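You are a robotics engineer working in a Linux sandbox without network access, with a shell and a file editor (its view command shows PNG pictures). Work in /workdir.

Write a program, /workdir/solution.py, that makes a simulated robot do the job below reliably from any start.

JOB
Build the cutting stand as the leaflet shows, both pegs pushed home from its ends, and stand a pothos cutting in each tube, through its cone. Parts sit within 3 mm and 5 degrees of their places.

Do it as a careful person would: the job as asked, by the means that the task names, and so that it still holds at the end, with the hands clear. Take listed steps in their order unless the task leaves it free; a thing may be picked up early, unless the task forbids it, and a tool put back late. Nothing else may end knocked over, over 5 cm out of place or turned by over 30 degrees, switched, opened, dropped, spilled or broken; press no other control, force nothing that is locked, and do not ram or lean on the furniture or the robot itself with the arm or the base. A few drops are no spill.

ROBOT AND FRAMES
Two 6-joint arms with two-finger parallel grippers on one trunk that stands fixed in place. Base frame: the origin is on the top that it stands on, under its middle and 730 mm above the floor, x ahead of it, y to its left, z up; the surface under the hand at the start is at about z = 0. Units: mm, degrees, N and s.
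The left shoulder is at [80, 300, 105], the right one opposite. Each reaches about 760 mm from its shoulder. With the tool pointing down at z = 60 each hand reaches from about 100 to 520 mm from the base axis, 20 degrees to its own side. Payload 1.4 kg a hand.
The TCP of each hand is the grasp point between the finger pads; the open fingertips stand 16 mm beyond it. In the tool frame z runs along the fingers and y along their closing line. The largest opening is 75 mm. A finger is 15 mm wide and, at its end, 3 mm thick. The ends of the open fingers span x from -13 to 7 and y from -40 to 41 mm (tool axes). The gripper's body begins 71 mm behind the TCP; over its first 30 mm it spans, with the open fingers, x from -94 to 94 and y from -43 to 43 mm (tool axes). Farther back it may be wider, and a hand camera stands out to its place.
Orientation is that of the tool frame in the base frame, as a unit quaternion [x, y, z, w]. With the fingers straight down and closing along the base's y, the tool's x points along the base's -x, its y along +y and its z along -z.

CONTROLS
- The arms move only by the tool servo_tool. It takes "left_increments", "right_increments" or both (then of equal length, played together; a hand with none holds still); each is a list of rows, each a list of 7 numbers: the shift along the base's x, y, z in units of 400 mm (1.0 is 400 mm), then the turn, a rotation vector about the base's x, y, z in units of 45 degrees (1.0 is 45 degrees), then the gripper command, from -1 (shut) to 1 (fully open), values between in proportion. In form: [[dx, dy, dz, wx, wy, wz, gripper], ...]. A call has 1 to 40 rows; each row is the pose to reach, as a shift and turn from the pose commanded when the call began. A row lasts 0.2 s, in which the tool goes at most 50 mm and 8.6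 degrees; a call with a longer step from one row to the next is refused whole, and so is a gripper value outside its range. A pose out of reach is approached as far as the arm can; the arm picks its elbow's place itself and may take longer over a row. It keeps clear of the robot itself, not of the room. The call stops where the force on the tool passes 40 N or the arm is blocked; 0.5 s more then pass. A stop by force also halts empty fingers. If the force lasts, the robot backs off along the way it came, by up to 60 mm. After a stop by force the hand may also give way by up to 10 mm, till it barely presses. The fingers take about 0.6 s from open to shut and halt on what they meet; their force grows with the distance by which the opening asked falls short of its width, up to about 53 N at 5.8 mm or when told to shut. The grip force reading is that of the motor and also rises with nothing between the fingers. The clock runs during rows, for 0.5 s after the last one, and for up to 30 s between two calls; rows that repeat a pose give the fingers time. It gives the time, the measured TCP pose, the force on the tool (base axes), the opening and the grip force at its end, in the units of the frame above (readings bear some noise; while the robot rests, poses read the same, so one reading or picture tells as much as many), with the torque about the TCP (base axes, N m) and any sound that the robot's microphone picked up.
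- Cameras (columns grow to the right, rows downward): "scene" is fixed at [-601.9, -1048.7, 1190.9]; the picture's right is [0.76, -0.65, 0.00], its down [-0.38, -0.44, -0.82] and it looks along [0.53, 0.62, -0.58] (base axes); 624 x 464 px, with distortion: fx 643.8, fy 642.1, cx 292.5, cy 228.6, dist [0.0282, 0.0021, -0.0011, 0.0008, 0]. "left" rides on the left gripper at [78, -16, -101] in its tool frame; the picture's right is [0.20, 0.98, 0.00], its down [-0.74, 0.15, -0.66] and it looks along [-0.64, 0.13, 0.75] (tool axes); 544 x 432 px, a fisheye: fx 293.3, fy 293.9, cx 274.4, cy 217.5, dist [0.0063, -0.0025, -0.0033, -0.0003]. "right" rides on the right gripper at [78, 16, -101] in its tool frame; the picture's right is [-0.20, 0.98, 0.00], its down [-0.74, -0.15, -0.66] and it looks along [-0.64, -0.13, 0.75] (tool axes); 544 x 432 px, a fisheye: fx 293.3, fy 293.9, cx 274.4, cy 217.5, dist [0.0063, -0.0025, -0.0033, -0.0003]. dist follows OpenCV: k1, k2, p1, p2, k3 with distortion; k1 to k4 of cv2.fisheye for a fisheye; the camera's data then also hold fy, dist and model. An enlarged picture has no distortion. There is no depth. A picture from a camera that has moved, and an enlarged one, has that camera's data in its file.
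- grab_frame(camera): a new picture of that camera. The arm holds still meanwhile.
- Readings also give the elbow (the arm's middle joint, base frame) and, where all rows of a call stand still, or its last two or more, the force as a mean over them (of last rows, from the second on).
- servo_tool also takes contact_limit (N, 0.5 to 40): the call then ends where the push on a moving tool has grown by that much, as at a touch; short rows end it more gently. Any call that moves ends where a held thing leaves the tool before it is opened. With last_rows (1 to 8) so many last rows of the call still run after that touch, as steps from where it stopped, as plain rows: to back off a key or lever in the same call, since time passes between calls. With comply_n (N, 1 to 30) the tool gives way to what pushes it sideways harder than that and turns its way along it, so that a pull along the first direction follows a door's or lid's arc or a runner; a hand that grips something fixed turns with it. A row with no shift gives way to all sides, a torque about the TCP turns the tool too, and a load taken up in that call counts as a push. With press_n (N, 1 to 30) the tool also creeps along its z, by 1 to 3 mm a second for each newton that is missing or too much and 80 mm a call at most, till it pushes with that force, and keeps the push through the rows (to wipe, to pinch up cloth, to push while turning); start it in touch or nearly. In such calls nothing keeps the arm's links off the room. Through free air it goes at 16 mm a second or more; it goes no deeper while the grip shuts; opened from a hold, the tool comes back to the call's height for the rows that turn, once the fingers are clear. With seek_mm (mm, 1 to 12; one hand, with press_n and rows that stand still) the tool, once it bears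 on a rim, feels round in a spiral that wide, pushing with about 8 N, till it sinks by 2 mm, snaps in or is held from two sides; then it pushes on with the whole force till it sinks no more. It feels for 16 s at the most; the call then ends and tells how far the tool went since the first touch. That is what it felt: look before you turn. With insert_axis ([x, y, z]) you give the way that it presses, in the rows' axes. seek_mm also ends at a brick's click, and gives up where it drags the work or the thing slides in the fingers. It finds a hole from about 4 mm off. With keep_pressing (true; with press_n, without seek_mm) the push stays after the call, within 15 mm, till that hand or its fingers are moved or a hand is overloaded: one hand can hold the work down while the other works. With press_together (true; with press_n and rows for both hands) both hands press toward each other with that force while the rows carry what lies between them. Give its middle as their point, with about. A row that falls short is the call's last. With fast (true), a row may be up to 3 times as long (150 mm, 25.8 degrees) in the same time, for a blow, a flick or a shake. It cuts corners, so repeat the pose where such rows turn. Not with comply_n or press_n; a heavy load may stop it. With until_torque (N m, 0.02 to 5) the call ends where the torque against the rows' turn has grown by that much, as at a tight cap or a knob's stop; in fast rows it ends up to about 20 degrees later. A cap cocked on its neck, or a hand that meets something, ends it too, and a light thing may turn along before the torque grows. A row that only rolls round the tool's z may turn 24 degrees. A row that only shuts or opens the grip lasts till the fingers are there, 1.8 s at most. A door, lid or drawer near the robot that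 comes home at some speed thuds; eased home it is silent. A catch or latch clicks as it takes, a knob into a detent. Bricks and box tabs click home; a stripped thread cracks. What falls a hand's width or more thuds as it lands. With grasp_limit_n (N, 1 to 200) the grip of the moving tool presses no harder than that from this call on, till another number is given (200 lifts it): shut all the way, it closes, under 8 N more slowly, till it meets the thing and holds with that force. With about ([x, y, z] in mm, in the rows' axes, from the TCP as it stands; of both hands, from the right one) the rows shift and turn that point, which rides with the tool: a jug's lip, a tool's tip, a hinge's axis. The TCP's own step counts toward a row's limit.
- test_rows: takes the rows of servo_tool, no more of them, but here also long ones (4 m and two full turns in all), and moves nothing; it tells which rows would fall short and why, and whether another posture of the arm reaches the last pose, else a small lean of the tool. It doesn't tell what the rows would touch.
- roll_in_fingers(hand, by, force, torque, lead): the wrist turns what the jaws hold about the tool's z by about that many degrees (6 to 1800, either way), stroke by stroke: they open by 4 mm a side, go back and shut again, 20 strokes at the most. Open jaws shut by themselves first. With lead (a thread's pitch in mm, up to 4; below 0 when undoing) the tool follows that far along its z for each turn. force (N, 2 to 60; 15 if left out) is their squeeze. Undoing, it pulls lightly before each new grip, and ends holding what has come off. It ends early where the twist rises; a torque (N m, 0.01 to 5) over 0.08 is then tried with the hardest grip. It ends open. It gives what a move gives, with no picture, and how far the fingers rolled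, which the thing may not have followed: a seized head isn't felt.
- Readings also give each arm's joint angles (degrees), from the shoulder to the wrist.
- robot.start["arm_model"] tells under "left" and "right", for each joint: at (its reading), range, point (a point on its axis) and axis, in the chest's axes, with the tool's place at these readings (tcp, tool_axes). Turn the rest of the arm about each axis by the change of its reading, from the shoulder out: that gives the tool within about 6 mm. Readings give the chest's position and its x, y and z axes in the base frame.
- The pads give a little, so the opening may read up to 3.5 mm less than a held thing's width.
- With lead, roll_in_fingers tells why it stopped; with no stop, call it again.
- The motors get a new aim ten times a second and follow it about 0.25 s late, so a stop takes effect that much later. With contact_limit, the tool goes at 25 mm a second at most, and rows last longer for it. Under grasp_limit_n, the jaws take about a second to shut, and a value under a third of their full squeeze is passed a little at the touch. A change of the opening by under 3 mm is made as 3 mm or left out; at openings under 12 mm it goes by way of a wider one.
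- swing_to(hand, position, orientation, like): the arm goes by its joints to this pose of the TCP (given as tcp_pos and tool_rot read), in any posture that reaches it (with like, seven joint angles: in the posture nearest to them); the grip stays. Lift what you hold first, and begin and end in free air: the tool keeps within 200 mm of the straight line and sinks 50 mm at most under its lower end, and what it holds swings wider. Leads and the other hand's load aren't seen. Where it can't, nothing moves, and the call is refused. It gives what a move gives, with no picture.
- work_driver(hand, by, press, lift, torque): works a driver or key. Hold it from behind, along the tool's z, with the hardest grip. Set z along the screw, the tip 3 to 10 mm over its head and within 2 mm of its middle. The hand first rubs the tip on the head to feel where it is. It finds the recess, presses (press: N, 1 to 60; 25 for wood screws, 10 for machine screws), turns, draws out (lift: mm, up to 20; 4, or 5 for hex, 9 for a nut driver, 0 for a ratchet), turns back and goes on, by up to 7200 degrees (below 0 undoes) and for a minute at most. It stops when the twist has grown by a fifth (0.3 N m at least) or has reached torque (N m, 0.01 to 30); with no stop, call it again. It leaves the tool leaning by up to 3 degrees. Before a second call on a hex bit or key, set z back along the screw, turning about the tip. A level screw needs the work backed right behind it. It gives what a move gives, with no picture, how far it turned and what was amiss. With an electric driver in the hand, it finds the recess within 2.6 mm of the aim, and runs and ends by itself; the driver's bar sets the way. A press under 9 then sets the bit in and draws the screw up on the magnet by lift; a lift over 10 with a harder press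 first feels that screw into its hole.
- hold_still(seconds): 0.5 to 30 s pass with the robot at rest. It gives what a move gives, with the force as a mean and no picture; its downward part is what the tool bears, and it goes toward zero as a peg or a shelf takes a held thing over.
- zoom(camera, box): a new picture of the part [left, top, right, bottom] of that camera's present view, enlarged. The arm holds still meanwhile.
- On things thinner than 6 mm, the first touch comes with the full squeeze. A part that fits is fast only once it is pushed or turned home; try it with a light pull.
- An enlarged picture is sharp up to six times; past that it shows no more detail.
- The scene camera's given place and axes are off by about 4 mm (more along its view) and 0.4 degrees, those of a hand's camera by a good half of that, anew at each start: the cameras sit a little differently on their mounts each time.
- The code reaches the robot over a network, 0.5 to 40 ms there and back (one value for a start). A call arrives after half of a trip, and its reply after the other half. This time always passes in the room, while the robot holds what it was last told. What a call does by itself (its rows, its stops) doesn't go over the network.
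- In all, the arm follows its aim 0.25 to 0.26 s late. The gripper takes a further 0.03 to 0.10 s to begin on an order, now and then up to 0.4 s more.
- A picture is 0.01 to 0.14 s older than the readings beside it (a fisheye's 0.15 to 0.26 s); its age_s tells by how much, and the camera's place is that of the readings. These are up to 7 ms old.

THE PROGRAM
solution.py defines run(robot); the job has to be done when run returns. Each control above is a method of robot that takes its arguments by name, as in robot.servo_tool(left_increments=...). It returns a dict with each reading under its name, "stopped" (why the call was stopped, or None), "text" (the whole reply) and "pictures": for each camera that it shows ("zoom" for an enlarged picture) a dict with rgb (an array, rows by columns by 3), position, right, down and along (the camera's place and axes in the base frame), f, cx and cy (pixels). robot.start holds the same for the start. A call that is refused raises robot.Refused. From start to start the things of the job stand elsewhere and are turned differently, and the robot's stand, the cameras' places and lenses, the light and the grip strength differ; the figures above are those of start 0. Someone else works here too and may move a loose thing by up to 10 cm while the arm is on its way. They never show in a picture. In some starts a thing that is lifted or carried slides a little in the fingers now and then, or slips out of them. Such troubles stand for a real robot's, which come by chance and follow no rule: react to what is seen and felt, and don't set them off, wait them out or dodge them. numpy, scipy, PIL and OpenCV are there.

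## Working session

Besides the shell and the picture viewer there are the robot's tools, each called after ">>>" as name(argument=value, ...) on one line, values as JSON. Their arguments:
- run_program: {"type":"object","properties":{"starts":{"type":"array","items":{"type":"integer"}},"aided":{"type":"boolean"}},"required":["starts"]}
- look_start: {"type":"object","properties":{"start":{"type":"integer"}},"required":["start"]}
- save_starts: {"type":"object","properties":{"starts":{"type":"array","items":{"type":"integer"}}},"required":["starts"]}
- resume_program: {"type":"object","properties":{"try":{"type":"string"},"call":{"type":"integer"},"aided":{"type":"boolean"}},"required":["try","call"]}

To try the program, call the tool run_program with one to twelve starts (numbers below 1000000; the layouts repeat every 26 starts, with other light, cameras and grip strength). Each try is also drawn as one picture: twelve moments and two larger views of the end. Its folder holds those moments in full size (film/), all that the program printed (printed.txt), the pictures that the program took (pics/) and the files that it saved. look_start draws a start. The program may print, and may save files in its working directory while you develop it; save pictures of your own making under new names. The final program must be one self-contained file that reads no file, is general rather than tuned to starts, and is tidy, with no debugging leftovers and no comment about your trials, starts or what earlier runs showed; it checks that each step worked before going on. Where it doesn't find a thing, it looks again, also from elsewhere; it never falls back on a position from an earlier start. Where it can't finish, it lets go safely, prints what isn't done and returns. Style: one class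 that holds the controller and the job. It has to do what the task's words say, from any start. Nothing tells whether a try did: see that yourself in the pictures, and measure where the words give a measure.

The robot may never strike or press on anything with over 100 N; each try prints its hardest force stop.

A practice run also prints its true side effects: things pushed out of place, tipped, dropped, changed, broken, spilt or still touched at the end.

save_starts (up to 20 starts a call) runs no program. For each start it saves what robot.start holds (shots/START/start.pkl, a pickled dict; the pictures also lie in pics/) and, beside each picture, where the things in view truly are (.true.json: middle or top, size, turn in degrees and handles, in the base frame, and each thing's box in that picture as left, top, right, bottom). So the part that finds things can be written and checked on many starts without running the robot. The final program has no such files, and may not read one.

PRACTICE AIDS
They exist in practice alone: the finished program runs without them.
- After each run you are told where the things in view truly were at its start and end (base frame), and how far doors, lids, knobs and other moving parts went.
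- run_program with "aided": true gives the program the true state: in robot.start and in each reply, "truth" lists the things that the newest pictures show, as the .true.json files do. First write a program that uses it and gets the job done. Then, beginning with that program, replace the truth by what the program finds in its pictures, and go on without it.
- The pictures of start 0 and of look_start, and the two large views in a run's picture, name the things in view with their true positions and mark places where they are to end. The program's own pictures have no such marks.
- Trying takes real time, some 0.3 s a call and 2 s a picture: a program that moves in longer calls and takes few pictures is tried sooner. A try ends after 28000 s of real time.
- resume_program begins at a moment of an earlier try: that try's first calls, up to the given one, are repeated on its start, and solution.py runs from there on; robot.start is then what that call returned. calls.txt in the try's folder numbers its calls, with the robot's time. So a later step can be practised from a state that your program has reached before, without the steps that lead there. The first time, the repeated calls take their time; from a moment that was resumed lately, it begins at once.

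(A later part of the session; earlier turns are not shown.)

```bash
cd /workdir && sed -n 1470,1762p core.py; cat dev.py dev_b.py dev_s.py mk.sh; cat tmp/pl.py
```

```text
            for cutting in self.lying_on(thing):
                yield self.measured(cutting) and (self.plan(cutting, seat) if kind == 'cutting' else self.plan_aside(cutting))
        for thing, seat in pairs:
            near = self.solids([thing]) + moved(SHAPES[kind].solids, self.board.T @ seat)
            others = [t for t in self.loose('peg', 'tube', 'cone', 'cutting') if t is not thing and self.gap(t, near) < 110]
            others.sort(key=lambda t: self.gap(t, near))
            for ignored in [[t] for t in others] + [others] * (len(others) > 1):
                if self.plan(thing, seat, ignored):
                    yield from (self.measured(t) and self.plan_aside(t) for t in ignored)
        for thing in things:
            yield self.measured(thing) and self.plan_aside(thing)

    # ------------------------------------------------------------ checking by eye

    def measured(self, thing):
        """Measures a lying cutting from close by and from several sides, unless that has been done."""
        if thing.kind == 'cutting' and not thing.views:
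            points = apply(thing.T, CUTTING_OUTLINE)
            views = self.close_views(nearer_hand(points), points, 4, self.blockers(thing))
            T, score = fit_lying_cutting(views, self.greens(views, thing), thing.T, 5, self.rng)
            if score > 0.65:
                thing.T, thing.views = T, views
            else:
                self.find_lost(thing)
        return thing.kind != 'cutting' or bool(thing.views)

    def find_again(self, hand, thing, doubt=7):
        """Looks at a thing from where the hand is and notes where exactly it stands."""
        view = self.look(hand, corners(self.solids([thing])), 18)
        if thing.kind == 'cutting':
            views = thing.views + [view, view]
            T, _ = fit_lying_cutting(views, self.greens(views, thing), thing.T, 1.5, self.rng)
            seen = greenness([view], self.greens([view], thing), T[None])[0] > 0.45
        else:
            found = locate([view], SHAPES[thing.kind], thing.T, doubt, LOOSE if thing.host else STANDING, self.blockers(thing))
            T, seen = found.T, found.share > 0.45 and found.count > 25
        if seen:
            self.put(thing, T)
        return seen

    def find_lost(self, thing):
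        """Searches for a thing that is not where it was: first round that place, then all over the table."""
        thing = thing.host or thing
        group = [t for t in self.things if t is thing or t.host is thing]
        body = corners(self.solids(group))
        for reach, rounds in ((130, (5, 6)), (2000, (25, 15))):
            region = np.maximum(body[:, :2].min(0) - reach, TABLE[0]) // CELL * CELL, np.minimum(body[:, :2].max(0) + reach, TABLE[1])
            height = body[:, 2].max() if reach < 200 else 110
            self.unknown.append(box((*np.mean(region, 0), height / 2), (*(region[1] - region[0]), height)))
            self.things = [t for t in self.things if t not in group]
            views, poses = [], []
            for count in rounds:
                views += self.scan(region, count, views)
                poses = poses or self.sightings(thing.kind, views, region, 1)
                if poses:
                    break
            self.things += group
            self.unknown.pop()
            if poses:
                self.put(thing, poses[0])
                thing.views = None
                return
        raise RuntimeError(f'the {thing.kind} cannot be found')

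    def stand(self):
        return [self.board] + [t for t in self.things if t.seat is not None and t.kind != 'cutting']

    def find_stand(self, hand, seat, doubt=5):
        """Looks at the stand round a seat and notes where exactly it stands."""
        stand, held = self.stand(), [arm.held for arm in self.arms.values() if arm.held]
        form = joined([(SHAPES[t.kind], inverse(self.board.T) @ t.T) for t in stand if t.kind != 'tube'])
        points = grid(np.clip(seat[0, 3] + np.array([-110, 110]), -200, 200), (-48, 48), (24, corners(form.solids)[:, 2].max()))
        view = self.look(hand, apply(self.board.T, points))
        found = locate([view], form, self.board.T, doubt, STANDING, self.blockers(*stand) + moved(self.solids(held), np.eye(4), 2))
        if found.share > 0.5 and found.count > 60:
            self.put(self.board, found.T)
            return True
        return False

    def check_grip(self, hand, doubt=4):
        """Looks at what the hand holds and notes how it sits between the fingers."""
        arm, tool = self.arms[hand], self.tool(hand)
        thing = arm.held
        view = self.look(hand, corners(self.solids([thing])), 12)
        if thing.kind == 'cutting':
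            pivot = axes(np.cross(tool[:3, 1], thing.T[:3, 2]), tool[:3, 1], thing.T[:3, 2], tool[:3, 3])
            T, score = fit_cutting([view], self.greens([view], thing), thing.T, pivot, np.array([2, 0.5, 4, 1, 5, 12]), self.rng)
            grip, seen = inverse(tool) @ T, score > 0.45
        else:
            found = locate_held(view, SHAPES[thing.kind], tool, arm.grip, doubt, self.blockers(thing))
            grip, seen = found.T, found.share > 0.45 and found.count > 25
        if seen:
            arm.grip, thing.T = grip, tool @ grip
        return seen

    # ------------------------------------------------------------ handling

    def holds(self, move):
        return -4.5 < self.arms[move.hand].opening - move.part.width < 2.5

    def approach(self, move):
        """Brings the open hand round a thing; False if the thing is not there."""
        hand, thing = move.hand, move.thing

        def grasp(back=0):
            return shift(*(back * move.way_in)) @ thing.T @ move.take_turn @ move.grip

        self.park(OTHER[hand])
        self.set_fingers(hand, move.part.opening)
        if not self.go(hand, self.reach(hand, grasp(HOVER))):
            return False
        self.settle(hand, grasp(HOVER), tries=1)
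        if not self.find_again(hand, thing):
            self.find_lost(thing)
            return False
        self.glide(hand, grasp(22))
        self.settle(hand, grasp(22), 1.2, tries=3)
        self.glide(hand, grasp(), 25)
        self.settle(hand, grasp(), 1.0, tries=2)
        return True

    def take(self, move):
        hand, thing, part = move.hand, move.thing, move.part
        arm = self.arms[hand]
        if not self.approach(move):
            return False
        self.set_fingers(hand, part.closed, grasp_limit_n=part.force)
        if self.holds(move):
            off = untwist(inverse(self.tool(hand)) @ thing.T @ move.take_turn @ move.grip) * (1, 0, 1, 0, 1, 0)
            arm.held, arm.grip, thing.host, thing.views = thing, twist(off) @ inverse(move.grip), None, None
            self.glide(hand, shift(z=part.lift) @ self.tool(hand))
            if self.holds(move) and (self.check_grip(hand) or thing.kind != 'cutting'):
                return True
        self.let_go(hand, part.opening, move.way_in)
        self.find_lost(thing)
        return False

    def let_go(self, hand, opening, way):
        self.command(hand, np.tile(self.arms[hand].read, (2, 1)))
        self.arms[hand].held = None
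        self.set_fingers(hand, opening)
        self.glide(hand, shift(*(HOVER * way)) @ self.tool(hand))

    def set_down(self, move):
        hand, arm = move.hand, self.arms[move.hand]

        def tool_at(height):
            return shift(z=height) @ move.place @ move.leave_turn @ inverse(arm.grip)

        if not self.go(hand, self.reach(hand, tool_at(move.part.lift))):
            return False
        self.check_grip(hand)
        self.glide(hand, tool_at(12))
        self.settle(hand, tool_at(12), 2)
        self.glide(hand, tool_at(0 if move.thing.kind == 'cutting' else -2), 15)
        move.thing.T = move.place @ move.leave_turn
        self.let_go(hand, move.part.opening, move.way_out)
        return True

    def aim_at_seat(self, move, gap, x=0.0, y=0.0, tilt=0.0, push_x=0.0, push_y=0.0, push=0.0):
        """The postures for the held part so far short of its seat, so far aside and tilted, and so pushed; x and y run away from the wrist."""
        hand, kind, way = move.hand, move.thing.kind, ENTRIES[move.thing.kind]
        to_tool, frame = move.leave_turn @ inverse(self.arms[hand].grip), (self.board.T @ move.seat @ way.frame)[:3, :3]
        sx, sy = np.where((inverse(way.frame) @ move.leave_turn @ move.grip)[:2, 2] < 0, -1, 1)
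        aside = shift(sx * x, sy * y) @ turn('y', sx * way.tilt[0] * tilt) @ turn('x', -sy * way.tilt[1] * tilt)
        force = np.stack(np.broadcast_arrays(sx * push_x, sy * push_y, -push), -1) @ frame.T
        return self.pressing(hand, self.before_seat(kind, move.seat, gap, aside) @ to_tool, apply(inverse(to_tool), way.foot).mean(0), force)

    def left_to_go(self, move):
        """How far the held part is short of its seat."""
        way, seated = ENTRIES[move.thing.kind], self.board.T @ move.seat
        off = apply(inverse(seated) @ move.thing.T @ inverse(move.leave_turn), way.foot) - way.foot
        return (off @ way.frame[:3, 2]).max()

    def feel_in(self, move, error=(0, 0)):
        """Sets the held part on the rim of its seat and slides it to where it drops in."""
        hand, way = move.hand, ENTRIES[move.thing.kind]
        (x, y), rim = np.array(error) - way.offset, way.depth
        foot = apply(self.arms[hand].grip @ inverse(move.leave_turn), way.foot)
        self.settle(hand, self.tool(hand, self.aim_at_seat(move, rim + 10, x, y, 1)), 1.2, foot)
        path = [(rim + 10, x, y, 1, 0, 0, 0), (rim - 1, x, y, 1, 0, 0, 0)]
        if way.offset[0]:
            path += [(rim - 1, x, y, 1, 0, 0, way.push), (rim - 1, 2, y, 1, 2, 0, way.push), (rim - 2, 0, y, 1, -0.8, 0, way.push)]
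        if way.offset[1]:
            path += [(rim - 2, 0, y, 1, 0, 0, way.push), (rim - 3, 0, 2, 1, 0, 1.5, way.push)]
        path += [(rim - 6, 0, 0, 0.3, 0, 0, way.push / 2)]
        self.follow(hand, self.aim_at_seat(move, *np.transpose(path)), 28)
        self.wiggle(hand, self.aim_at_seat(move, rim - 7, push=way.push / 2))
        return self.left_to_go(move) < rim - 4

    def push_in(self, move):
        """Works a part that has found its seat in all the way, with more force where it sticks."""
        hand, way = move.hand, ENTRIES[move.thing.kind]
        gaps = np.linspace(way.depth - 7, way.last, int(np.ceil((way.depth - 7 - way.last) / 20)) + 1)
        for start, goal in zip(gaps, gaps[1:]):
            self.wiggle(hand, self.aim_at_seat(move, np.linspace(start, goal, len(GENTLE))))
            for push in way.push * np.array([1, 2]):
                if self.left_to_go(move) > goal + (4 if goal > way.last else 1.5) or (goal == 0 and push == way.push):
                    self.wiggle(hand, self.aim_at_seat(move, max(goal, self.left_to_go(move) - 3), push=push))
            if move.thing.kind == 'rail':
                self.check_grip(hand)
            if self.left_to_go(move) > goal + (6 if goal != 0 else 3):
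                return False
        return True

    def sight_seat(self, move):
        """Measures the held part and the stand, from beside the seat where the part would hide it."""
        hand, kind = move.hand, move.thing.kind
        above = shift(z=14 * (kind in ('rail', 'peg'))) @ self.tool(hand, self.aim_at_seat(move, ENTRIES[kind].depth + 12))
        for aside in (-130, 130, -100) if kind == 'rail' else (0, -40, 40):
            lookout = shift(*aside * self.board.T[:3, 1]) @ above
            if self.slack(hand, self.solve(hand, lookout)) > 1 and self.go(hand, self.solve(hand, lookout)):
                self.settle(hand, lookout, tries=1)
                if self.check_grip(hand, 6) and self.find_stand(hand, move.seat):
                    return self.glide(hand, above, 70) if aside else None
        raise RuntimeError(f'the seat of the {kind} cannot be seen')

    def insert(self, move):
        hand, kind = move.hand, move.thing.kind
        hover = ENTRIES[kind].depth + 12
        for attempt in range(6):
            self.sight_seat(move)
            self.follow(hand, self.aim_at_seat(move, np.array([hover])), 40)
            if self.feel_in(move, self.rng.normal(size=2) * min(attempt / 2, 1.2)) and self.push_in(move):
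                return
            self.follow(hand, self.aim_at_seat(move, np.linspace(self.left_to_go(move), hover, 6)), 25)
        raise RuntimeError(f'the {kind} does not go into its seat')

    def mount(self, move):
        hand, thing = move.hand, move.thing
        self.insert(move)
        last = self.left_to_go(move) if thing.kind == 'peg' else 0
        thing.T = self.before_seat(thing.kind, move.seat, last) @ move.leave_turn
        self.let_go(hand, move.part.opening, move.way_out)
        self.settle(hand, self.tool(hand), tries=1)
        thing.host = self.board
        self.find_stand(hand, move.seat)
        if thing.kind != 'cutting':
            self.find_again(hand, thing, 4)
        thing.seat, thing.T = move.seat, self.before_seat(thing.kind, move.seat, last) @ move.leave_turn
        if thing.kind == 'peg':
            self.squeeze_home(thing)
        return True

    def squeeze_home(self, peg):
        home = self.board.T @ peg.seat
        ways = {hand: self.access(hand, peg, SQUEEZE, home, SQUEEZE.symmetry, self.usable(SQUEEZE)[hand], 10, self.stand()) for hand in SIDE}
        move = self.best_move(peg, SQUEEZE, ways, ways)
        if not move:
            raise RuntimeError('no hand can squeeze the peg home')
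        hand = move.hand

        def grasp(back=0):
            return shift(*np.multiply.outer(move.way_in, back)) @ self.board.T @ peg.seat @ move.grip

        self.park(OTHER[hand])
        self.set_fingers(hand, SQUEEZE.opening)
        self.go(hand, self.reach(hand, grasp(HOVER)))
        self.settle(hand, grasp(HOVER), tries=1)
        self.find_stand(hand, peg.seat)
        self.glide(hand, grasp(8))
        self.settle(hand, grasp(8), 1.0)
        self.wiggle(hand, self.reach(hand, grasp(np.linspace(8, 0, len(GENTLE)))))
        self.set_fingers(hand, 0, grasp_limit_n=200)
        self.set_fingers(hand, 0)
        self.let_go(hand, SQUEEZE.opening, move.way_in)
        peg.T = self.board.T @ peg.seat
        self.settle(hand, self.tool(hand), tries=1)
        self.find_stand(hand, peg.seat)
        self.find_again(hand, peg)
        peg.T = self.board.T @ peg.seat

    # ------------------------------------------------------------ the job

    def free_seats(self, kind, seats):
        return [seat for seat in seats if not any(t.kind == kind and np.array_equal(t.seat, seat) for t in self.things)]

    def step(self, kind, seats):
        for _ in range(6 * len(seats) + 10):
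            if not self.free_seats(kind, seats):
                return
            move = next(filter(None, self.options(kind, self.free_seats(kind, seats))), None)
            if not move:
                raise RuntimeError(f'no {kind} can be brought to its seat')
            if not (self.take(move) and (self.set_down(move) if move.seat is None else self.mount(move))):
                move.thing.mishaps += 1
        raise RuntimeError(f'the {kind} would not go into its seat')

    def build(self):
        for kind, seats in STEPS:
            self.step(kind, seats)
        for hand in SIDE:
            self.park(hand)

import pickle, time, glob, re, traceback
np.set_printoptions(precision=1, suppress=True, linewidth=200)
LOG = open('log.txt', 'w', buffering=1); T0 = time.time()
START = int(re.search(r'start(\d+)', os.getcwd()).group(1)) if 'start' in os.getcwd() else -1
def log(*a): print(f'[{R.n} {time.time()-T0:.0f}s]', *a, file=LOG)
class Spy:
    def __init__(s, r): s.r, s.n, s.start, s.Refused, s.t = r, 0, r.start, r.Refused, r.start['time_s']
    def __getattr__(s, k):
        def f(**kw):
            rep = getattr(s.r, k)(**kw); s.n += 1; s.t = rep.get('time_s', s.t)
            if rep.get('stopped') or 'press_n' in kw or 'sound' in rep: log('REPLY', k, 'tcp', rep.get('left_tcp_pos'), rep.get('right_tcp_pos'), {a: v for a, v in kw.items() if 'incr' not in a}, rep.get('stopped'), [l for l in rep['text'].split('\n') if not re.match(r'(left|right|chest|time_s)', l)])
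            return rep
        return f
def checkpoint(b, tag):
    b.take_reply(b.robot.hold_still(seconds=0.5))
    pickle.dump((R.n, {k: v for k, v in b.__dict__.items() if k != 'robot'}), open(f'/workdir/state/{START}_{R.t:.1f}.pkl', 'wb'))
    log('CHECKPOINT', tag, 'call', R.n, f'{START}_{R.t:.1f}')
def fmt(T): return f'({T[0,3]:.1f},{T[1,3]:.1f},{T[2,3]:.1f} yaw {yaw_of(T):.1f} tilt {np.degrees(np.arccos(min(1,T[2,2]))):.1f})'
PIC = [0]
def save(view, items, tag):
    im = np.ascontiguousarray((view.image // 64).astype(np.uint8))
    for form, T, bl in items:
        if form is SHAPES['cutting']: cv2.polylines(im, [pixels(view, apply(inverse(view.C) @ T, CUTTING_OUTLINE)).astype(np.int32)], False, (255, 0, 0), 1); continue
        for p in visible_edges(view, form, T, bl, 7)[1]: cv2.circle(im, (int(p[0]*16+.5), int(p[1]*16+.5)), 12, (255, 0, 0), -1, cv2.LINE_AA, 4)
    u = view.C[2, :2]; im = np.ascontiguousarray(np.rot90(im, int(np.round(np.arctan2(u[0], -u[1]) / np.pi * 2)) % 4))
    PIC[0] += 1; cv2.putText(im, f'{PIC[0]} c{R.n} {tag}', (4, 20), 0, .7, (255, 255, 0), 2)
    cv2.imwrite(f'v{PIC[0]:03d}_{tag.split()[0]}.jpg', im[..., ::-1])
def keep(tag, views, *args):
    V = [Record(**{**v.__dict__, 'image': cv2.imencode('.jpg', (v.image // 64).astype(np.uint8), [1, 97])[1]}) for v in views]
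    pickle.dump((tag, R.n, V, args), open(f'k{PIC[0]:03d}.pkl', 'wb'))
_locate = locate
def locate(views, form, T, doubt, spread, blockers=(), *a, **k):
    r = _locate(views, form, T, doubt, spread, blockers, *a, **k)
    name = next((k for k, v in SHAPES.items() if v is form), 'stand')
    if 0 < len(views) < 6: save(views[0], [(form, r.T, blockers)], f'{name} {r.share:.2f}'); keep('locate', views, form if name == 'stand' else name, T, doubt, spread, blockers, r.T)
    log('locate', name, len(views), f'pic {PIC[0]} share {r.share:.2f} n {r.count}', 'moved', untwist(inverse(T) @ r.T), fmt(r.T))
    return r
_held = locate_held
def locate_held(view, form, tool, grip, doubt, blockers):
    r = _held(view, form, tool, grip, doubt, blockers); save(view, [(form, tool @ r.T, blockers)], f'held {r.share:.2f}')
    keep('held', [view], next(k for k, v in SHAPES.items() if v is form), tool, grip, doubt, blockers, r.T)
    log('held', f'pic {PIC[0]} share {r.share:.2f} n {r.count}', 'slid', untwist(r.T @ inverse(grip)))
    return r
def wrap(name, show):
    f = getattr(Builder, name)
    def g(self, *a, **k):
        r = f(self, *a, **k); m = show(self, r, *a, **k)
        if m is not None: log(name, m)
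        return r
    setattr(Builder, name, g)
wrap('settle', lambda b, r, h, T, tolerance=.7, points=((0, 0, 0),), **k: f'{r} {(apply(b.tool(h), points) - apply(T, points)).ravel()} rot {untwist(b.tool(h) @ inverse(T))[3:]}')
LAST = [None]
def once(m):
    if m != LAST[0]: LAST[0] = m; return m
wrap('left_to_go', lambda b, r, m: once(f'{r:.1f} {untwist(inverse(b.board.T @ m.seat) @ m.thing.T @ inverse(m.leave_turn))} F {b.reply[m.hand + "_contact_force"]} w {b.arms[m.hand].opening}'))
for name in ('take', 'set_down', 'mount'): wrap(name, lambda b, r, m: f'=== {m.thing.kind}{m.thing.serial} {r}')
wrap('find_lost', lambda b, r, t, *a: f'=== {t.kind}{t.serial} {fmt(t.T)}')
_take = Builder.take
def take(self, m): checkpoint(self, f'take {m.thing.kind}{m.thing.serial} ' + desc(self, m)); return _take(self, m)
Builder.take = take
_fc = fit_cutting
def fit_cutting(views, maps, T, pivot, spread, rng, lying=False):
    r = _fc(views, maps, T, pivot, spread, rng, lying)
    if len(views) < 8:
        for v in views[-1:] if len(views) != 4 else views: save(v, [(SHAPES['cutting'], r[0], [])], f'cutting {r[1]:.2f}')
        log('fit_cutting', len(views), f'pic {PIC[0]} score {r[1]:.2f}', untwist(inverse(pivot) @ r[0] @ inverse(T) @ pivot), fmt(r[0]))
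    return r
wrap('set_fingers', lambda b, r, h, o, **k: f'{h} {o} -> {b.arms[h].opening} force {b.reply[h + "_finger_force"]}')
wrap('go', lambda b, r, h, a: None if r else f'FAILED {h} {a}')
def desc(b, m):
    if m is None: return 'NONE'
    G = m.grip; T = m.thing.T @ m.take_turn @ G
    return f"{fmt(m.thing.T)} {m.hand} cost {m.cost:.1f} {'seat' if m.seat is not None else 'RELAY ' + fmt(m.place)} tcp {G[:3,3].round()} lean {np.degrees(np.arccos(-G[2,2])):.0f} a {b.solve(m.hand,T).round()} in {m.way_in.round(1)} out {m.way_out.round(1)}"
for name in ('plan', 'plan_aside'): wrap(name, lambda b, r, t, *a, **k: None if r else f'{t.kind}{t.serial} {fmt(t.T)} NONE')
def chart(b, views):
    c = overhead(views, 8, TABLE, [])
    im = np.clip(np.exp(c[..., :1] + c[..., 1:2] * np.array([.5, 0, -.5]) + c[..., 2:3] * np.array([-.3, .7, -.3])) * 1.6, 0, 255).astype(np.uint8)
    for t in b.things:
        for s in moved(SHAPES[t.kind].solids, t.T):
            cv2.polylines(im, [cv2.convexHull(((corners([s])[:, :2] - TABLE[0]) / CELL)[:, ::-1].astype(np.int32))], True, (255, 0, 0), 1)
    cv2.imwrite('map.png', im[::-1, ::-1, ::-1])
def begin(robot):
    global R
    R = Spy(robot)
    if robot.start['time_s'] < 1: return Builder(R)
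    else:
        b = Builder.__new__(Builder); b.robot = R
        f = min(glob.glob(f'/workdir/state/{START}_*.pkl'), key=lambda f: abs(float(f[:-4].split('_')[-1]) - R.t))
        R.n, d = pickle.load(open(f, 'rb')); b.__dict__.update(d); log('resumed', f, R.t)
        for t in b.things:
            if t.seat is not None:
                s = min(dict(STEPS)[t.kind], key=lambda s: abs(s - t.seat).sum()); t.T = shift(z=s[2, 3] - t.seat[2, 3]) @ t.T; t.seat = s
    return b
def do_survey(b):
    if b.board: return
    V = []; sc = b.scan
    def scan(*a): v = sc(*a); V.extend(v); log('scan', len(v), [k for k in INVENTORY if b.missing(k)]); return v
    b.scan = scan; b.survey(); del b.scan
    chart(b, V); keep('survey', V); os.rename(f'k{PIC[0]:03d}.pkl', 'survey.pkl')
    for t in b.things: log(t.serial, t.kind, fmt(t.T))
    log('missing', [k for k in INVENTORY if b.missing(k)], 'cpu', time.process_time())
    checkpoint(b, 'survey')
def run(robot):
    b = begin(robot)
    try:
        do_survey(b)
        b.build()
        log('DONE')
    except Exception: log(traceback.format_exc()); print('crash', traceback.format_exc().splitlines()[-1])
def run(robot):
    b = begin(robot)
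    try:
        do_survey(b)
        print('missing', [k for k in INVENTORY if b.missing(k)])
    except Exception: log(traceback.format_exc()); print('crash', traceback.format_exc().splitlines()[-1])
#!/bin/bash
cd /workdir; { echo "import os; os.environ['OMP_NUM_THREADS']=os.environ['OPENBLAS_NUM_THREADS']='1'"; cat core.py "$@"; } > solution.py; python3 -m py_compile solution.py
import time,os
os.environ['OMP_NUM_THREADS']='1'
from ds import *
np.set_printoptions(precision=1)
def state(n,first=True):
    F=sorted(glob.glob(f'/workdir/state/{n}_*.pkl'),key=lambda f:float(f[:-4].split('_')[-1])) if '_' not in str(n) else glob.glob(f'/workdir/state/{n}*')
    b=Builder.__new__(Builder);b.__dict__.update(pickle.load(open(F[0],'rb'))[1]);b.measured=lambda t:True;return b
def desc(b,m):
    if m is None: return 'NONE'
    G=m.grip;T=m.thing.T@m.take_turn@G
    return f"{m.thing.kind}{m.thing.serial} {m.thing.T[:3,3].round()} {m.hand[0]} c{m.cost:.1f} {'' if m.seat is not None else 'RELAY '+str(m.place[:2,3].round())} lean {np.degrees(np.arccos(-G[2,2])):.0f}"
def draw_map(b,name='/workdir/tmp/o.png',k=1):
    im=np.full((800*k,1600*k,3),255,np.uint8)
    def px(P): return np.c_[(800-P[:,1])*k,(760-P[:,0])*k].astype(np.int32)
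    for a in b.arms.values(): cv2.circle(im,tuple(px(a.foot[None,:3,3])[0].tolist()),50*k,(0,0,0),1)
    for t in b.things:
        for s in b.solids([t]): cv2.polylines(im,[cv2.convexHull(px(corners([s])))],True,(0,140,0) if t.kind=='cutting' else (0,0,200),1)
        cv2.putText(im,f'{t.kind[:2]}{t.serial}',tuple(px(t.T[None,:3,3])[0].tolist()),0,.5*k,(200,0,0))
    if name: cv2.imwrite(name,im)
    return im
def simulate(n,verbose=False):
    b=state(n);t0=time.time();out=[];worst=0
    for kind,seats in STEPS:
        for it in range(len(seats)+8):
            free=b.free_seats(kind,seats)
            if not free: break
            t1=time.time();m=next(filter(None,b.options(kind,free)),None);worst=max(worst,time.time()-t1)
            if verbose or not m or m.seat is None: out.append(desc(b,m))
            if not m: return out+[f'STUCK {kind} '+str([(t.serial,t.T[:3,3].round()) for t in b.loose(kind)])],b
            t=m.thing
            if m.seat is None: t.T=flat(*b.rng.normal(size=3)*2)@m.place@m.leave_turn if 0 else shift(*b.rng.normal(size=2)*2)@m.place@m.leave_turn;t.host=None
            else: t.T=b.board.T@m.seat@m.leave_turn;t.seat=m.seat;t.host=b.board
        else: return out+['LOOP '+kind],b
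    return out+[f'ok {time.time()-t0:.0f}s worst {worst:.0f}s'],b
if __name__=='__main__':
    for n in sys.argv[1:]:
        if n!='-v': print(n,' | '.join(simulate(n,'-v' in sys.argv)[0]),flush=True)
```

```bash
cd /workdir && cat tmp/ds.py | head -60; ls state | tr '\n' ' '; for n in 45 47 48 51; do echo "--- $n"; grep -vE "settle" runs/025_start$n/log.txt | tail -42 | cut -c1-170; done 2>/dev/null | head -150
```

```text
import sys,pickle,cv2,numpy as np,glob
sys.path.insert(0,'/workdir')
from core import *
np.set_printoptions(precision=2,suppress=True,linewidth=170)
def load(n,run=None):
    f=sorted(glob.glob(f'/workdir/runs/{run or "*"}_start{n}/data.pkl'))[-1]
    d=pickle.load(open(f,'rb'));V=[]
    for t,v in d['views']:
        rgb=cv2.imdecode(v['rgb'],1)
        w=make_view(dict(rgb=rgb,f=v['f'],cx=v['centre'][0],cy=v['centre'][1]),v['C'],v['blockers']);w.tag=t;w.rgb=rgb;V.append(w)
    d['views']=V
    t=[t for t in d['truth'] if 'board' in t['name']][0]
    d['fix']=d['board']@inverse(flat(*t['centre'][:2],t['yaw']))
    for t in d['truth']: t['T']=d['fix']@flat(*t['centre'][:2],t['yaw'])
    return d
def sheet(ims,cols=6,size=320,name='/workdir/tmp/o.png'):
    ims=[cv2.resize(i,(size,size),interpolation=cv2.INTER_AREA) for i in ims]
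    while len(ims)%cols: ims.append(ims[0]*0)
    cv2.imwrite(name,np.vstack([np.hstack(ims[i:i+cols]) for i in range(0,len(ims),cols)])[...,::-1])
def upright(v):
    "picture turned so that up is up"
    u=v.C[2,:2];k=int(np.round(np.arctan2(u[0],-u[1])/np.pi*2))%4
    return np.ascontiguousarray(np.rot90(v.rgb,k))
def draw(v,form,T,blockers=(),col=(255,0,0),im=None,gap=5):
    im=v.rgb.copy() if im is None else im
    for p in visible_edges(v,form,T,blockers,gap)[1]: cv2.circle(im,(int(p[0]*16+.5),int(p[1]*16+.5)),10,col,-1,cv2.LINE_AA,4)
    return im
def rect(v,T,ur,vr,s=6,g=10):
    "plane z=0 of T; u right, v up"
    u=np.arange(ur[0],ur[1],1/s);w=np.arange(vr[1],vr[0],-1/s)
    P=np.stack(list(np.meshgrid(u,w))+[np.zeros((len(w),len(u)))],-1)
    im=sample(v.rgb,pixels(v,apply(inverse(v.C)@T,P))).copy()
    im=(255*(im/255.)**0.7).astype(np.uint8)
    if g:
        o=im.copy()
        for x in np.arange(np.ceil(ur[0]/g)*g,ur[1],g):
            o[:,int((x-ur[0])*s+.5)]=(0,255,255);cv2.putText(im,str(int(x)),(int((x-ur[0])*s)+2,12),0,.4,(255,255,0))
        for y in np.arange(np.floor(vr[1]/g)*g,vr[0],-g):
            o[min(int((vr[1]-y)*s+.5),len(o)-1)]=(0,255,255);cv2.putText(im,str(int(y)),(2,int((vr[1]-y)*s)-2),0,.4,(255,255,0))
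        im=cv2.addWeighted(im,.7,o,.3,0)
    return im
def cuboid(c,s,trim=1.5):
    c,h=np.array(c,float),np.array(s)/2;out=[]
    for k in range(3):
        for p in grid(*[(0,) if j==k else(-1,1) for j in range(3)]):
            e=np.eye(3)[k];out.append(line(c+(p-e)*h,c+(p+e)*h,trim))
    return np.vstack(out)
from scipy.spatial import cKDTree
def pfit(V,Ts,fn,p,ps,cam=(1.5,1.5,1.5,.3,.3,.3),reaches=(10,8,6,4,4,3,3,2,2),blockers=()):
    p0=p=np.array(p,float);ps=np.array(ps,float);n=len(p);Ts=list(Ts);T0=list(Ts)
    for reach in reaches:
        f=fn(p);fs=[fn(p+1e-4*e) for e in np.eye(n)];A=[];B=[];W=[]
        for k,(v,T) in enumerate(zip(V,Ts)):
            pts,uv,nr,J=visible_edges(v,f,T,blockers,3)
            if not len(pts): continue
            eye=apply(inverse(T),v.C[:3,3]);o=outline(f,eye)[:,:3];i=cKDTree(o).query(pts)[1]
            D=[]
            for g in fs:
                o2=outline(g,eye)[:,:3];j=cKDTree(o2).query(pts)[1];dd=(o2[j]-pts)/1e-4;dd[norm(dd)>10]=0;D.append((dd*J[:,:3]).sum(1))
            off,cl=nearest_edges(v,uv,nr,reach);M=np.zeros((len(pts),n+6*len(V)));M[:,:n]=np.array(D).T;M[:,n+6*k:n+6*k+6]=J
10_335.9.pkl 10_337.1.pkl 10_412.9.pkl 10_494.6.pkl 13_404.8.pkl 13_406.0.pkl 13_407.8.pkl 13_409.0.pkl 13_472.7.pkl 13_479.9.pkl 13_543.9.pkl 13_552.5.pkl 13_657.5.pkl 1_1023.3.pkl 1_1067.4.pkl 1_1111.0.pkl 1_1158.2.pkl 1_1201.9.pkl 1_1247.0.pkl 1_1298.7.pkl 1_1344.4.pkl 1_1393.7.pkl 1_1434.7.pkl 1_1487.1.pkl 1_1530.7.pkl 1_1575.5.pkl 1_1615.8.pkl 1_1666.1.pkl 1_1713.8.pkl 1_327.0.pkl 1_328.2.pkl 1_413.7.pkl 1_501.0.pkl 1_677.0.pkl 1_735.6.pkl 1_844.9.pkl 1_893.2.pkl 1_940.0.pkl 1_980.6.pkl 26_475.3.pkl 29_505.5.pkl 2_1073.5.pkl 2_1160.4.pkl 2_1295.1.pkl 2_1387.2.pkl 2_333.1.pkl 2_334.3.pkl 2_340.9.pkl 2_342.1.pkl 2_414.9.pkl 2_417.6.pkl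 2_487.6.pkl 2_489.8.pkl 2_566.3.pkl 2_689.8.pkl 2_802.2.pkl 2_884.5.pkl 2_983.8.pkl 31_452.3.pkl 32_482.6.pkl 37_471.4.pkl 38_464.5.pkl 40_468.9.pkl 41_483.1.pkl 42_515.0.pkl 43_349.9.pkl 44_333.5.pkl 45_469.9.pkl 46_330.9.pkl 48_473.9.pkl 49_348.7.pkl 4_1059.6.pkl 4_1135.8.pkl 4_1324.3.pkl 4_324.4.pkl 4_325.6.pkl 4_327.7.pkl 4_359.4.pkl 4_418.5.pkl 4_432.7.pkl 4_491.2.pkl 4_513.5.pkl 4_764.6.pkl 4_808.1.pkl 4_928.4.pkl 50_359.4.pkl 51_482.7.pkl 7_1075.4.pkl 7_1173.3.pkl 7_1262.3.pkl 7_1351.3.pkl 7_319.9.pkl 7_322.3.pkl 7_347.9.pkl 7_351.2.pkl 7_433.1.pkl 7_438.9.pkl 7_514.8.pkl 7_519.6.pkl 7_605.8.pkl 7_742.2.pkl 7_859.7.pkl 7_982.5.pkl 8_309.1.pkl 8_342.9.pkl 8_426.4.pkl 8_506.5.pkl 9_1031.5.pkl 9_1211.6.pkl 9_1304.8.pkl 9_1397.8.pkl 9_1509.9.pkl 9_1564.6.pkl 9_1676.2.pkl 9_1741.6.pkl 9_1814.8.pkl 9_323.8.pkl 9_325.1.pkl 9_329.0.pkl 9_330.3.pkl 9_393.5.pkl 9_405.8.pkl 9_465.2.pkl 9_480.6.pkl 9_615.9.pkl 9_675.1.pkl 9_684.8.pkl 9_741.0.pkl 9_853.6.pkl 9_907.4.pkl --- 45
[174 222s] scan 30 ['leaflet', 'block', 'carton', 'rail', 'rack', 'cone', 'peg', 'tube', 'cutting']
[174 224s] locate leaflet 6 pic 4 share 0.90 n 1017 moved [-0.9  1.1 -0.2 -0.2 -0.  -0.4] (486.0,-6.1,-0.2 yaw -88.9 tilt 0.2)
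[174 227s] locate block 6 pic 4 share 0.76 n 493 moved [ 0.8  1.8  0.4 -0.1 -0.1  0.6] (490.8,340.2,0.4 yaw -89.4 tilt 0.1)
[174 229s] locate carton 6 pic 4 share 0.65 n 398 moved [ 2.8 -1.9 -0.  -0.  -0.1 -0.8] (706.6,-569.4,-0.0 yaw -101.8 tilt 0.1)
[174 240s] locate rail 6 pic 4 share 0.80 n 824 moved [-1.1 -1.5 -0.2 -0.   0.  -0.5] (279.4,2.0,-0.2 yaw -89.0 tilt 0.0)
[174 250s] locate rack 6 pic 4 share 0.63 n 351 moved [-0.4  2.  -0.1  0.   0.1  0.4] (535.0,-334.6,-0.1 yaw -89.6 tilt 0.1)
[174 263s] locate cone 6 pic 4 share 0.75 n 245 moved [ 0.4  0.2  0.  -0.  -0.   0. ] (170.4,-161.8,0.0 yaw 0.0 tilt 0.0)
[174 267s] locate cone 6 pic 4 share 0.70 n 219 moved [ 2.1 -0.7  0.1 -0.   0.   0. ] (428.1,-256.7,0.1 yaw -0.0 tilt 0.0)
[174 271s] locate cone 6 pic 4 share 0.68 n 188 moved [ 0.  -0.3  0.2  0.   0.  -0. ] (468.0,-496.3,0.2 yaw 0.0 tilt 0.0)
[174 274s] locate cone 6 pic 4 share 0.64 n 198 moved [-0.3 -0.  -0.   0.  -0.   0. ] (403.7,-354.0,-0.0 yaw 0.0 tilt 0.0)
[174 291s] locate peg 6 pic 4 share 0.78 n 147 moved [-0.2  0.7  0.  -0.  -0.   1.4] (158.2,137.3,0.0 yaw -178.6 tilt 0.0)
[174 294s] locate peg 6 pic 4 share 0.67 n 107 moved [-0.1  0.  -0.4  0.  -0.  -0.4] (245.9,-453.9,-0.4 yaw -20.4 tilt 0.0)
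[174 305s] locate tube 6 pic 4 share 0.68 n 322 moved [-0.4  0.6 -0.   0.1 -0.   0. ] (187.6,10.6,-0.0 yaw -0.0 tilt 0.1)
[174 308s] locate tube 6 pic 4 share 0.68 n 354 moved [-0.1  0.5 -0.1 -0.  -0.   0. ] (367.9,466.5,-0.1 yaw 0.0 tilt 0.0)
[174 311s] locate tube 6 pic 4 share 0.64 n 344 moved [-0.6 -1.2 -0.2  0.  -0.1  0. ] (575.4,410.8,-0.2 yaw -0.0 tilt 0.1)
[174 316s] locate tube 6 pic 4 share 0.77 n 376 moved [ 0.3 -0.8 -0.3  0.   0.   0. ] (198.3,293.2,-0.3 yaw 0.0 tilt 0.1)
[208 428s] scan 10 ['cutting']
[241 488s] scan 10 ['cutting']
[241 496s] 1 board (379.0,17.0,0.0 yaw -91.2 tilt 0.0)
[241 496s] 2 leaflet (486.0,-6.1,-0.2 yaw -88.9 tilt 0.2)
[241 496s] 3 block (490.8,340.2,0.4 yaw -89.4 tilt 0.1)
[241 496s] 4 carton (706.6,-569.4,-0.0 yaw -101.8 tilt 0.1)
[241 496s] 5 rail (279.4,2.0,-0.2 yaw -89.0 tilt 0.0)
[241 496s] 6 rack (535.0,-334.6,-0.1 yaw -89.6 tilt 0.1)
[241 496s] 7 upright (534.5,-259.6,7.0 yaw -89.6 tilt 0.1)
[241 496s] 8 upright (534.9,-319.6,7.0 yaw -89.6 tilt 0.1)
[241 496s] 9 plate (535.5,-394.6,11.9 yaw -89.6 tilt 0.1)
[241 496s] 10 cone (170.4,-161.8,0.0 yaw 0.0 tilt 0.0)
[241 496s] 11 cone (428.1,-256.7,0.1 yaw -0.0 tilt 0.0)
[241 496s] 12 cone (468.0,-496.3,0.2 yaw 0.0 tilt 0.0)
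[241 496s] 13 cone (403.7,-354.0,-0.0 yaw 0.0 tilt 0.0)
[241 496s] 14 peg (158.2,137.3,0.0 yaw -178.6 tilt 0.0)
[241 496s] 15 peg (245.9,-453.9,-0.4 yaw -20.4 tilt 0.0)
[241 496s] 16 tube (187.6,10.6,-0.0 yaw -0.0 tilt 0.1)
[241 496s] 17 tube (367.9,466.5,-0.1 yaw 0.0 tilt 0.0)
[241 496s] 18 tube (575.4,410.8,-0.2 yaw -0.0 tilt 0.1)
[241 496s] 19 tube (198.3,293.2,-0.3 yaw 0.0 tilt 0.1)
[241 496s] 20 cutting (448.5,230.4,1.8 yaw 39.0 tilt 77.7)
[241 496s] 21 cutting (446.0,679.8,4.0 yaw -118.8 tilt 84.3)
[241 496s] 22 cutting (172.8,365.8,2.4 yaw -84.6 tilt 80.3)
[241 496s] missing ['cutting'] cpu 66.306471744
[242 502s] CHECKPOINT survey call 242 45_469.9
--- 47
[175 279s] Traceback (most recent call last):
  File "solution.py", line 1870, in run
    do_survey(b)
    ~~~~~~~~~^^^
  File "solution.py", line 1862, in do_survey
    b.scan = scan; b.survey(); del b.scan
                   ~~~~~~~~^^
  File "solution.py", line 1325, in survey
    self.take_stock()
    ~~~~~~~~~~~~~~~^^
  File "solution.py", line 1312, in take_stock
    for T in self.sightings(kind, views, TABLE, self.missing(kind)):
             ~~~~~~~~~~~~~~^^^^^^^^^^^^^^^^^^^^^^^^^^^^^^^^^^^^^^^^
  File "solution.py", line 1301, in sightings
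    found = locate(self.close_views(nearer_hand(points), points, 3, blockers), form, found.T, 4, STANDING, blockers)
                   ~~~~~~~~~~~~~~~~^^^^^^^^^^^^^^^^^^^^^^^^^^^^^^^^^^^^^^^^^^
  File "solution.py", line 1178, in close_views
    return [self.look(hand, points) for _ in self.tour(hand, list(a[chosen]))]
                                             ~~~~~~~~~^^^^^^^^^^^^^^^^^^^^^^^
  File "solution.py", line 1133, in tour
    if self.go(hand, postures.pop(int(np.argmin([abs(a - here).max() for a in postures])))):
       ~~~~~~~^^^^^^^^^^^^^^^^^^^^^^^^^^^^^^^^^^^^^^^^^^^^^^^^^^^^^^^^^^^^^^^^^^^^^^^^^^^^^
  File "solution.py", line 1811, in g
    r = f(self, *a, **k); m = show(self, r, *a, **k)
  File "solution.py", line 1051, in go
    self.follow(hand, way[0], np.clip(5 * way[1], 45, 190))
    ~~~~~~~~~~~^^^^^^^^^^^^^^^^^^^^^^^^^^^^^^^^^^^^^^^^^^^^
  File "solution.py", line 1045, in follow
    self.command(hand, np.array(aims))
    ~~~~~~~~~~~~^^^^^^^^^^^^^^^^^^^^^^
  File "solution.py", line 1012, in command
    self.take_reply(self.robot.servo_tool(**{hand + '_increments': rows.tolist()}, **options))
                    ~~~~~~~~~~~~~~~~~~~~~^^^^^^^^^^^^^^^^^^^^^^^^^^^^^^^^^^^^^^^^^^^^^^^^^^^^
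  File "solution.py", line 1774, in f
    rep = getattr(s.r, k)(**kw); s.n += 1; s.t = rep.get('time_s', s.t)
           ~~~~~~~~~~~~^^
Refused: row 5 steps farther than a row can; nothing moved

--- 48
[176 234s] locate leaflet 6 pic 4 share 0.90 n 1033 moved [-2.9  2.1  0.5 -0.1 -0.   0. ] (487.0,-184.0,0.5 yaw -88.5 tilt 0.1)
[176 241s] locate block 6 pic 4 share 0.77 n 406 moved [ 1.4  2.1  0.  -0.1  0.   1.6] (451.1,147.6,0.0 yaw -88.4 tilt 0.1)
[176 250s] locate carton 6 pic 4 share 0.63 n 411 moved [ 2.9 -3.3 -0.1  0.  -0.  -0. ] (681.2,-757.2,-0.1 yaw -101.0 tilt 0.1)
[176 269s] locate rail 6 pic 4 share 0.86 n 1014 moved [-0.5 -0.9 -0.1 -0.   0.   0.3] (192.1,-186.5,-0.1 yaw -92.7 tilt 0.0)
[176 281s] locate rack 6 pic 4 share 0.52 n 262 moved [ 0.6  1.8  0.  -0.   0.   0.9] (502.8,-515.7,0.0 yaw -92.1 tilt 0.0)
[176 291s] locate cone 6 pic 4 share 0.63 n 114 moved [ 2.1  0.8 -0.  -0.   0.   0. ] (86.1,-459.2,-0.0 yaw -0.0 tilt 0.0)
[176 294s] locate cone 6 pic 4 share 0.52 n 101 moved [ 1.6 -3.9  0.2  0.   0.   0. ] (603.6,-515.9,0.2 yaw 0.0 tilt 0.0)
[176 296s] locate cone 6 pic 4 share 0.58 n 167 moved [ 1.  -1.6  0.   0.   0.  -0. ] (373.0,-677.6,0.0 yaw 0.0 tilt 0.0)
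[176 299s] locate cone 6 pic 4 share 0.57 n 162 moved [ 1.1  0.6  0.1  0.   0.  -0. ] (375.1,-479.4,0.1 yaw 0.0 tilt 0.0)
[176 314s] locate peg 6 pic 4 share 0.78 n 101 moved [ 1.2  0.4 -0.2  0.   0.  -4.3] (265.2,-199.0,-0.2 yaw 105.7 tilt 0.0)
[176 315s] locate peg 6 pic 4 share 0.82 n 144 moved [-0.4 -1.  -0.   0.  -0.   2.3] (335.0,351.7,-0.0 yaw -47.7 tilt 0.0)
[176 323s] locate tube 6 pic 4 share 0.68 n 336 moved [ 0.4  1.   0.1 -0.  -0.  -0. ] (326.4,73.0,0.1 yaw 0.0 tilt 0.0)
[176 325s] locate tube 6 pic 4 share 0.72 n 355 moved [-0.9  0.4 -0.1  0.  -0.  -0. ] (211.1,122.4,-0.1 yaw -0.0 tilt 0.1)
[176 329s] locate tube 6 pic 4 share 0.77 n 355 moved [ 0.8  1.5 -0.   0.1 -0.  -0. ] (234.8,219.5,-0.0 yaw -0.0 tilt 0.1)
[176 332s] locate tube 6 pic 4 share 0.59 n 234 moved [-0.7  0.1  0.   0.  -0.   0. ] (583.3,74.1,0.0 yaw -0.0 tilt 0.0)
[210 433s] scan 10 ['cutting']
[242 490s] scan 10 ['cutting']
[242 498s] 1 board (360.7,-202.5,0.0 yaw -90.6 tilt 0.0)
[242 498s] 2 leaflet (487.0,-184.0,0.5 yaw -88.5 tilt 0.1)
[242 498s] 3 block (451.1,147.6,0.0 yaw -88.4 tilt 0.1)
[242 498s] 4 carton (681.2,-757.2,-0.1 yaw -101.0 tilt 0.1)
[242 498s] 5 rail (192.1,-186.5,-0.1 yaw -92.7 tilt 0.0)
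[242 498s] 6 rack (502.8,-515.7,0.0 yaw -92.1 tilt 0.0)
[242 498s] 7 upright (505.5,-440.7,7.0 yaw -92.1 tilt 0.0)
[242 498s] 8 upright (503.3,-500.7,7.0 yaw -92.1 tilt 0.0)
[242 498s] 9 plate (500.6,-575.6,12.0 yaw -92.1 tilt 0.0)
[242 498s] 10 cone (86.1,-459.2,-0.0 yaw -0.0 tilt 0.0)
[242 498s] 11 cone (603.6,-515.9,0.2 yaw 0.0 tilt 0.0)
[242 498s] 12 cone (373.0,-677.6,0.0 yaw 0.0 tilt 0.0)
[242 498s] 13 cone (375.1,-479.4,0.1 yaw 0.0 tilt 0.0)
[242 498s] 14 peg (265.2,-199.0,-0.2 yaw 105.7 tilt 0.0)
[242 498s] 15 peg (335.0,351.7,-0.0 yaw -47.7 tilt 0.0)
[242 498s] 16 tube (326.4,73.0,0.1 yaw 0.0 tilt 0.0)
[242 498s] 17 tube (211.1,122.4,-0.1 yaw -0.0 tilt 0.1)
[242 498s] 18 tube (234.8,219.5,-0.0 yaw -0.0 tilt 0.1)
[242 498s] 19 tube (583.3,74.1,0.0 yaw -0.0 tilt 0.0)
[242 498s] 20 cutting (332.7,457.7,3.5 yaw 75.6 tilt 90.9)
[242 498s] 21 cutting (375.2,278.9,1.8 yaw 1.7 tilt 90.5)
[242 498s] 22 cutting (424.9,296.4,2.4 yaw -19.6 tilt 83.9)
[242 498s] 23 cutting (658.4,182.2,2.1 yaw -177.8 tilt 80.6)
[242 498s] missing [] cpu 68.1892568
[243 504s] CHECKPOINT survey call 243 48_473.9
--- 51
[174 293s] locate cone 6 pic 4 share 0.67 n 178 moved [ 1.4 -1.4 -0.   0.   0.  -0. ] (601.4,-349.4,-0.0 yaw 0.0 tilt 0.0)
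[174 296s] locate cone 6 pic 4 share 0.58 n 180 moved [ 0.7 -1.3 -0.   0.   0.  -0. ] (308.7,-207.3,-0.0 yaw 0.0 tilt 0.0)
[174 299s] locate cone 6 pic 4 share 0.64 n 194 moved [ 0.6 -0.3  0.4  0.   0.  -0. ] (394.6,-514.3,0.4 yaw 0.0 tilt 0.0)
[174 303s] locate cone 6 pic 4 share 0.64 n 176 moved [ 1.1 -2.2  0.   0.   0.  -0. ] (331.1,-400.2,0.0 yaw 0.0 tilt 0.0)
[174 324s] locate peg 6 pic 4 share 0.80 n 156 moved [-0.4  0.7  0.1  0.  -0.   0.9] (148.3,79.2,0.1 yaw 170.9 tilt 0.0)
[174 327s] locate peg 6 pic 4 share 0.58 n 68 moved [-1.9 -1.3 -0.   0.  -0.   0.6] (254.1,-250.7,-0.0 yaw -69.4 tilt 0.0)
[174 338s] locate tube 6 pic 4 share 0.22 n 72 moved [ 0.7  0.5 -0.  -0.  -0.  -0. ] (242.7,34.5,-0.0 yaw 0.0 tilt 0.0)
[174 341s] locate tube 6 pic 4 share 0.58 n 294 moved [0.9 0.4 0.  0.  0.  0. ] (406.9,404.4,0.0 yaw 0.0 tilt 0.0)
[174 343s] locate tube 6 pic 4 share 0.72 n 276 moved [ 0.9  1.  -0.   0.1  0.   0. ] (152.9,333.0,-0.0 yaw 0.0 tilt 0.1)
[174 346s] locate tube 6 pic 4 share 0.22 n 96 moved [-1.4  0.3 -0.1 -0.  -0.  -0. ] (234.6,90.3,-0.1 yaw 0.0 tilt 0.0)
[174 349s] locate tube 6 pic 4 share 0.72 n 336 moved [-1.9  3.2  0.   0.1 -0.  -0. ] (122.1,269.2,0.0 yaw -0.0 tilt 0.1)
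[174 351s] locate tube 6 pic 4 share 0.23 n 80 moved [ 0.3 -1.8  0.1  0.   0.  -0. ] (636.3,-589.8,0.1 yaw 0.0 tilt 0.0)
[174 353s] locate tube 6 pic 4 share 0.25 n 126 moved [-1.   0.7  0.   0.  -0.   0. ] (49.0,226.7,0.0 yaw 0.0 tilt 0.0)
[207 456s] scan 10 ['tube']
[207 459s] locate tube 6 pic 4 share 0.22 n 72 moved [ 0.7  0.5 -0.  -0.  -0.  -0. ] (242.7,34.5,-0.0 yaw 0.0 tilt 0.0)
[207 460s] locate tube 6 pic 4 share 0.22 n 96 moved [-1.4  0.3 -0.1 -0.  -0.  -0. ] (234.6,90.3,-0.1 yaw 0.0 tilt 0.0)
[240 523s] scan 10 ['tube']
[240 527s] locate tube 6 pic 4 share 0.16 n 81 moved [-0.1 -0.3 -0.   0.  -0.   0. ] (241.9,33.7,-0.0 yaw -0.0 tilt 0.0)
[240 529s] 1 board (419.2,5.3,0.0 yaw -82.8 tilt 0.0)
[240 529s] 2 leaflet (538.9,-10.1,-0.8 yaw -88.9 tilt 0.4)
```

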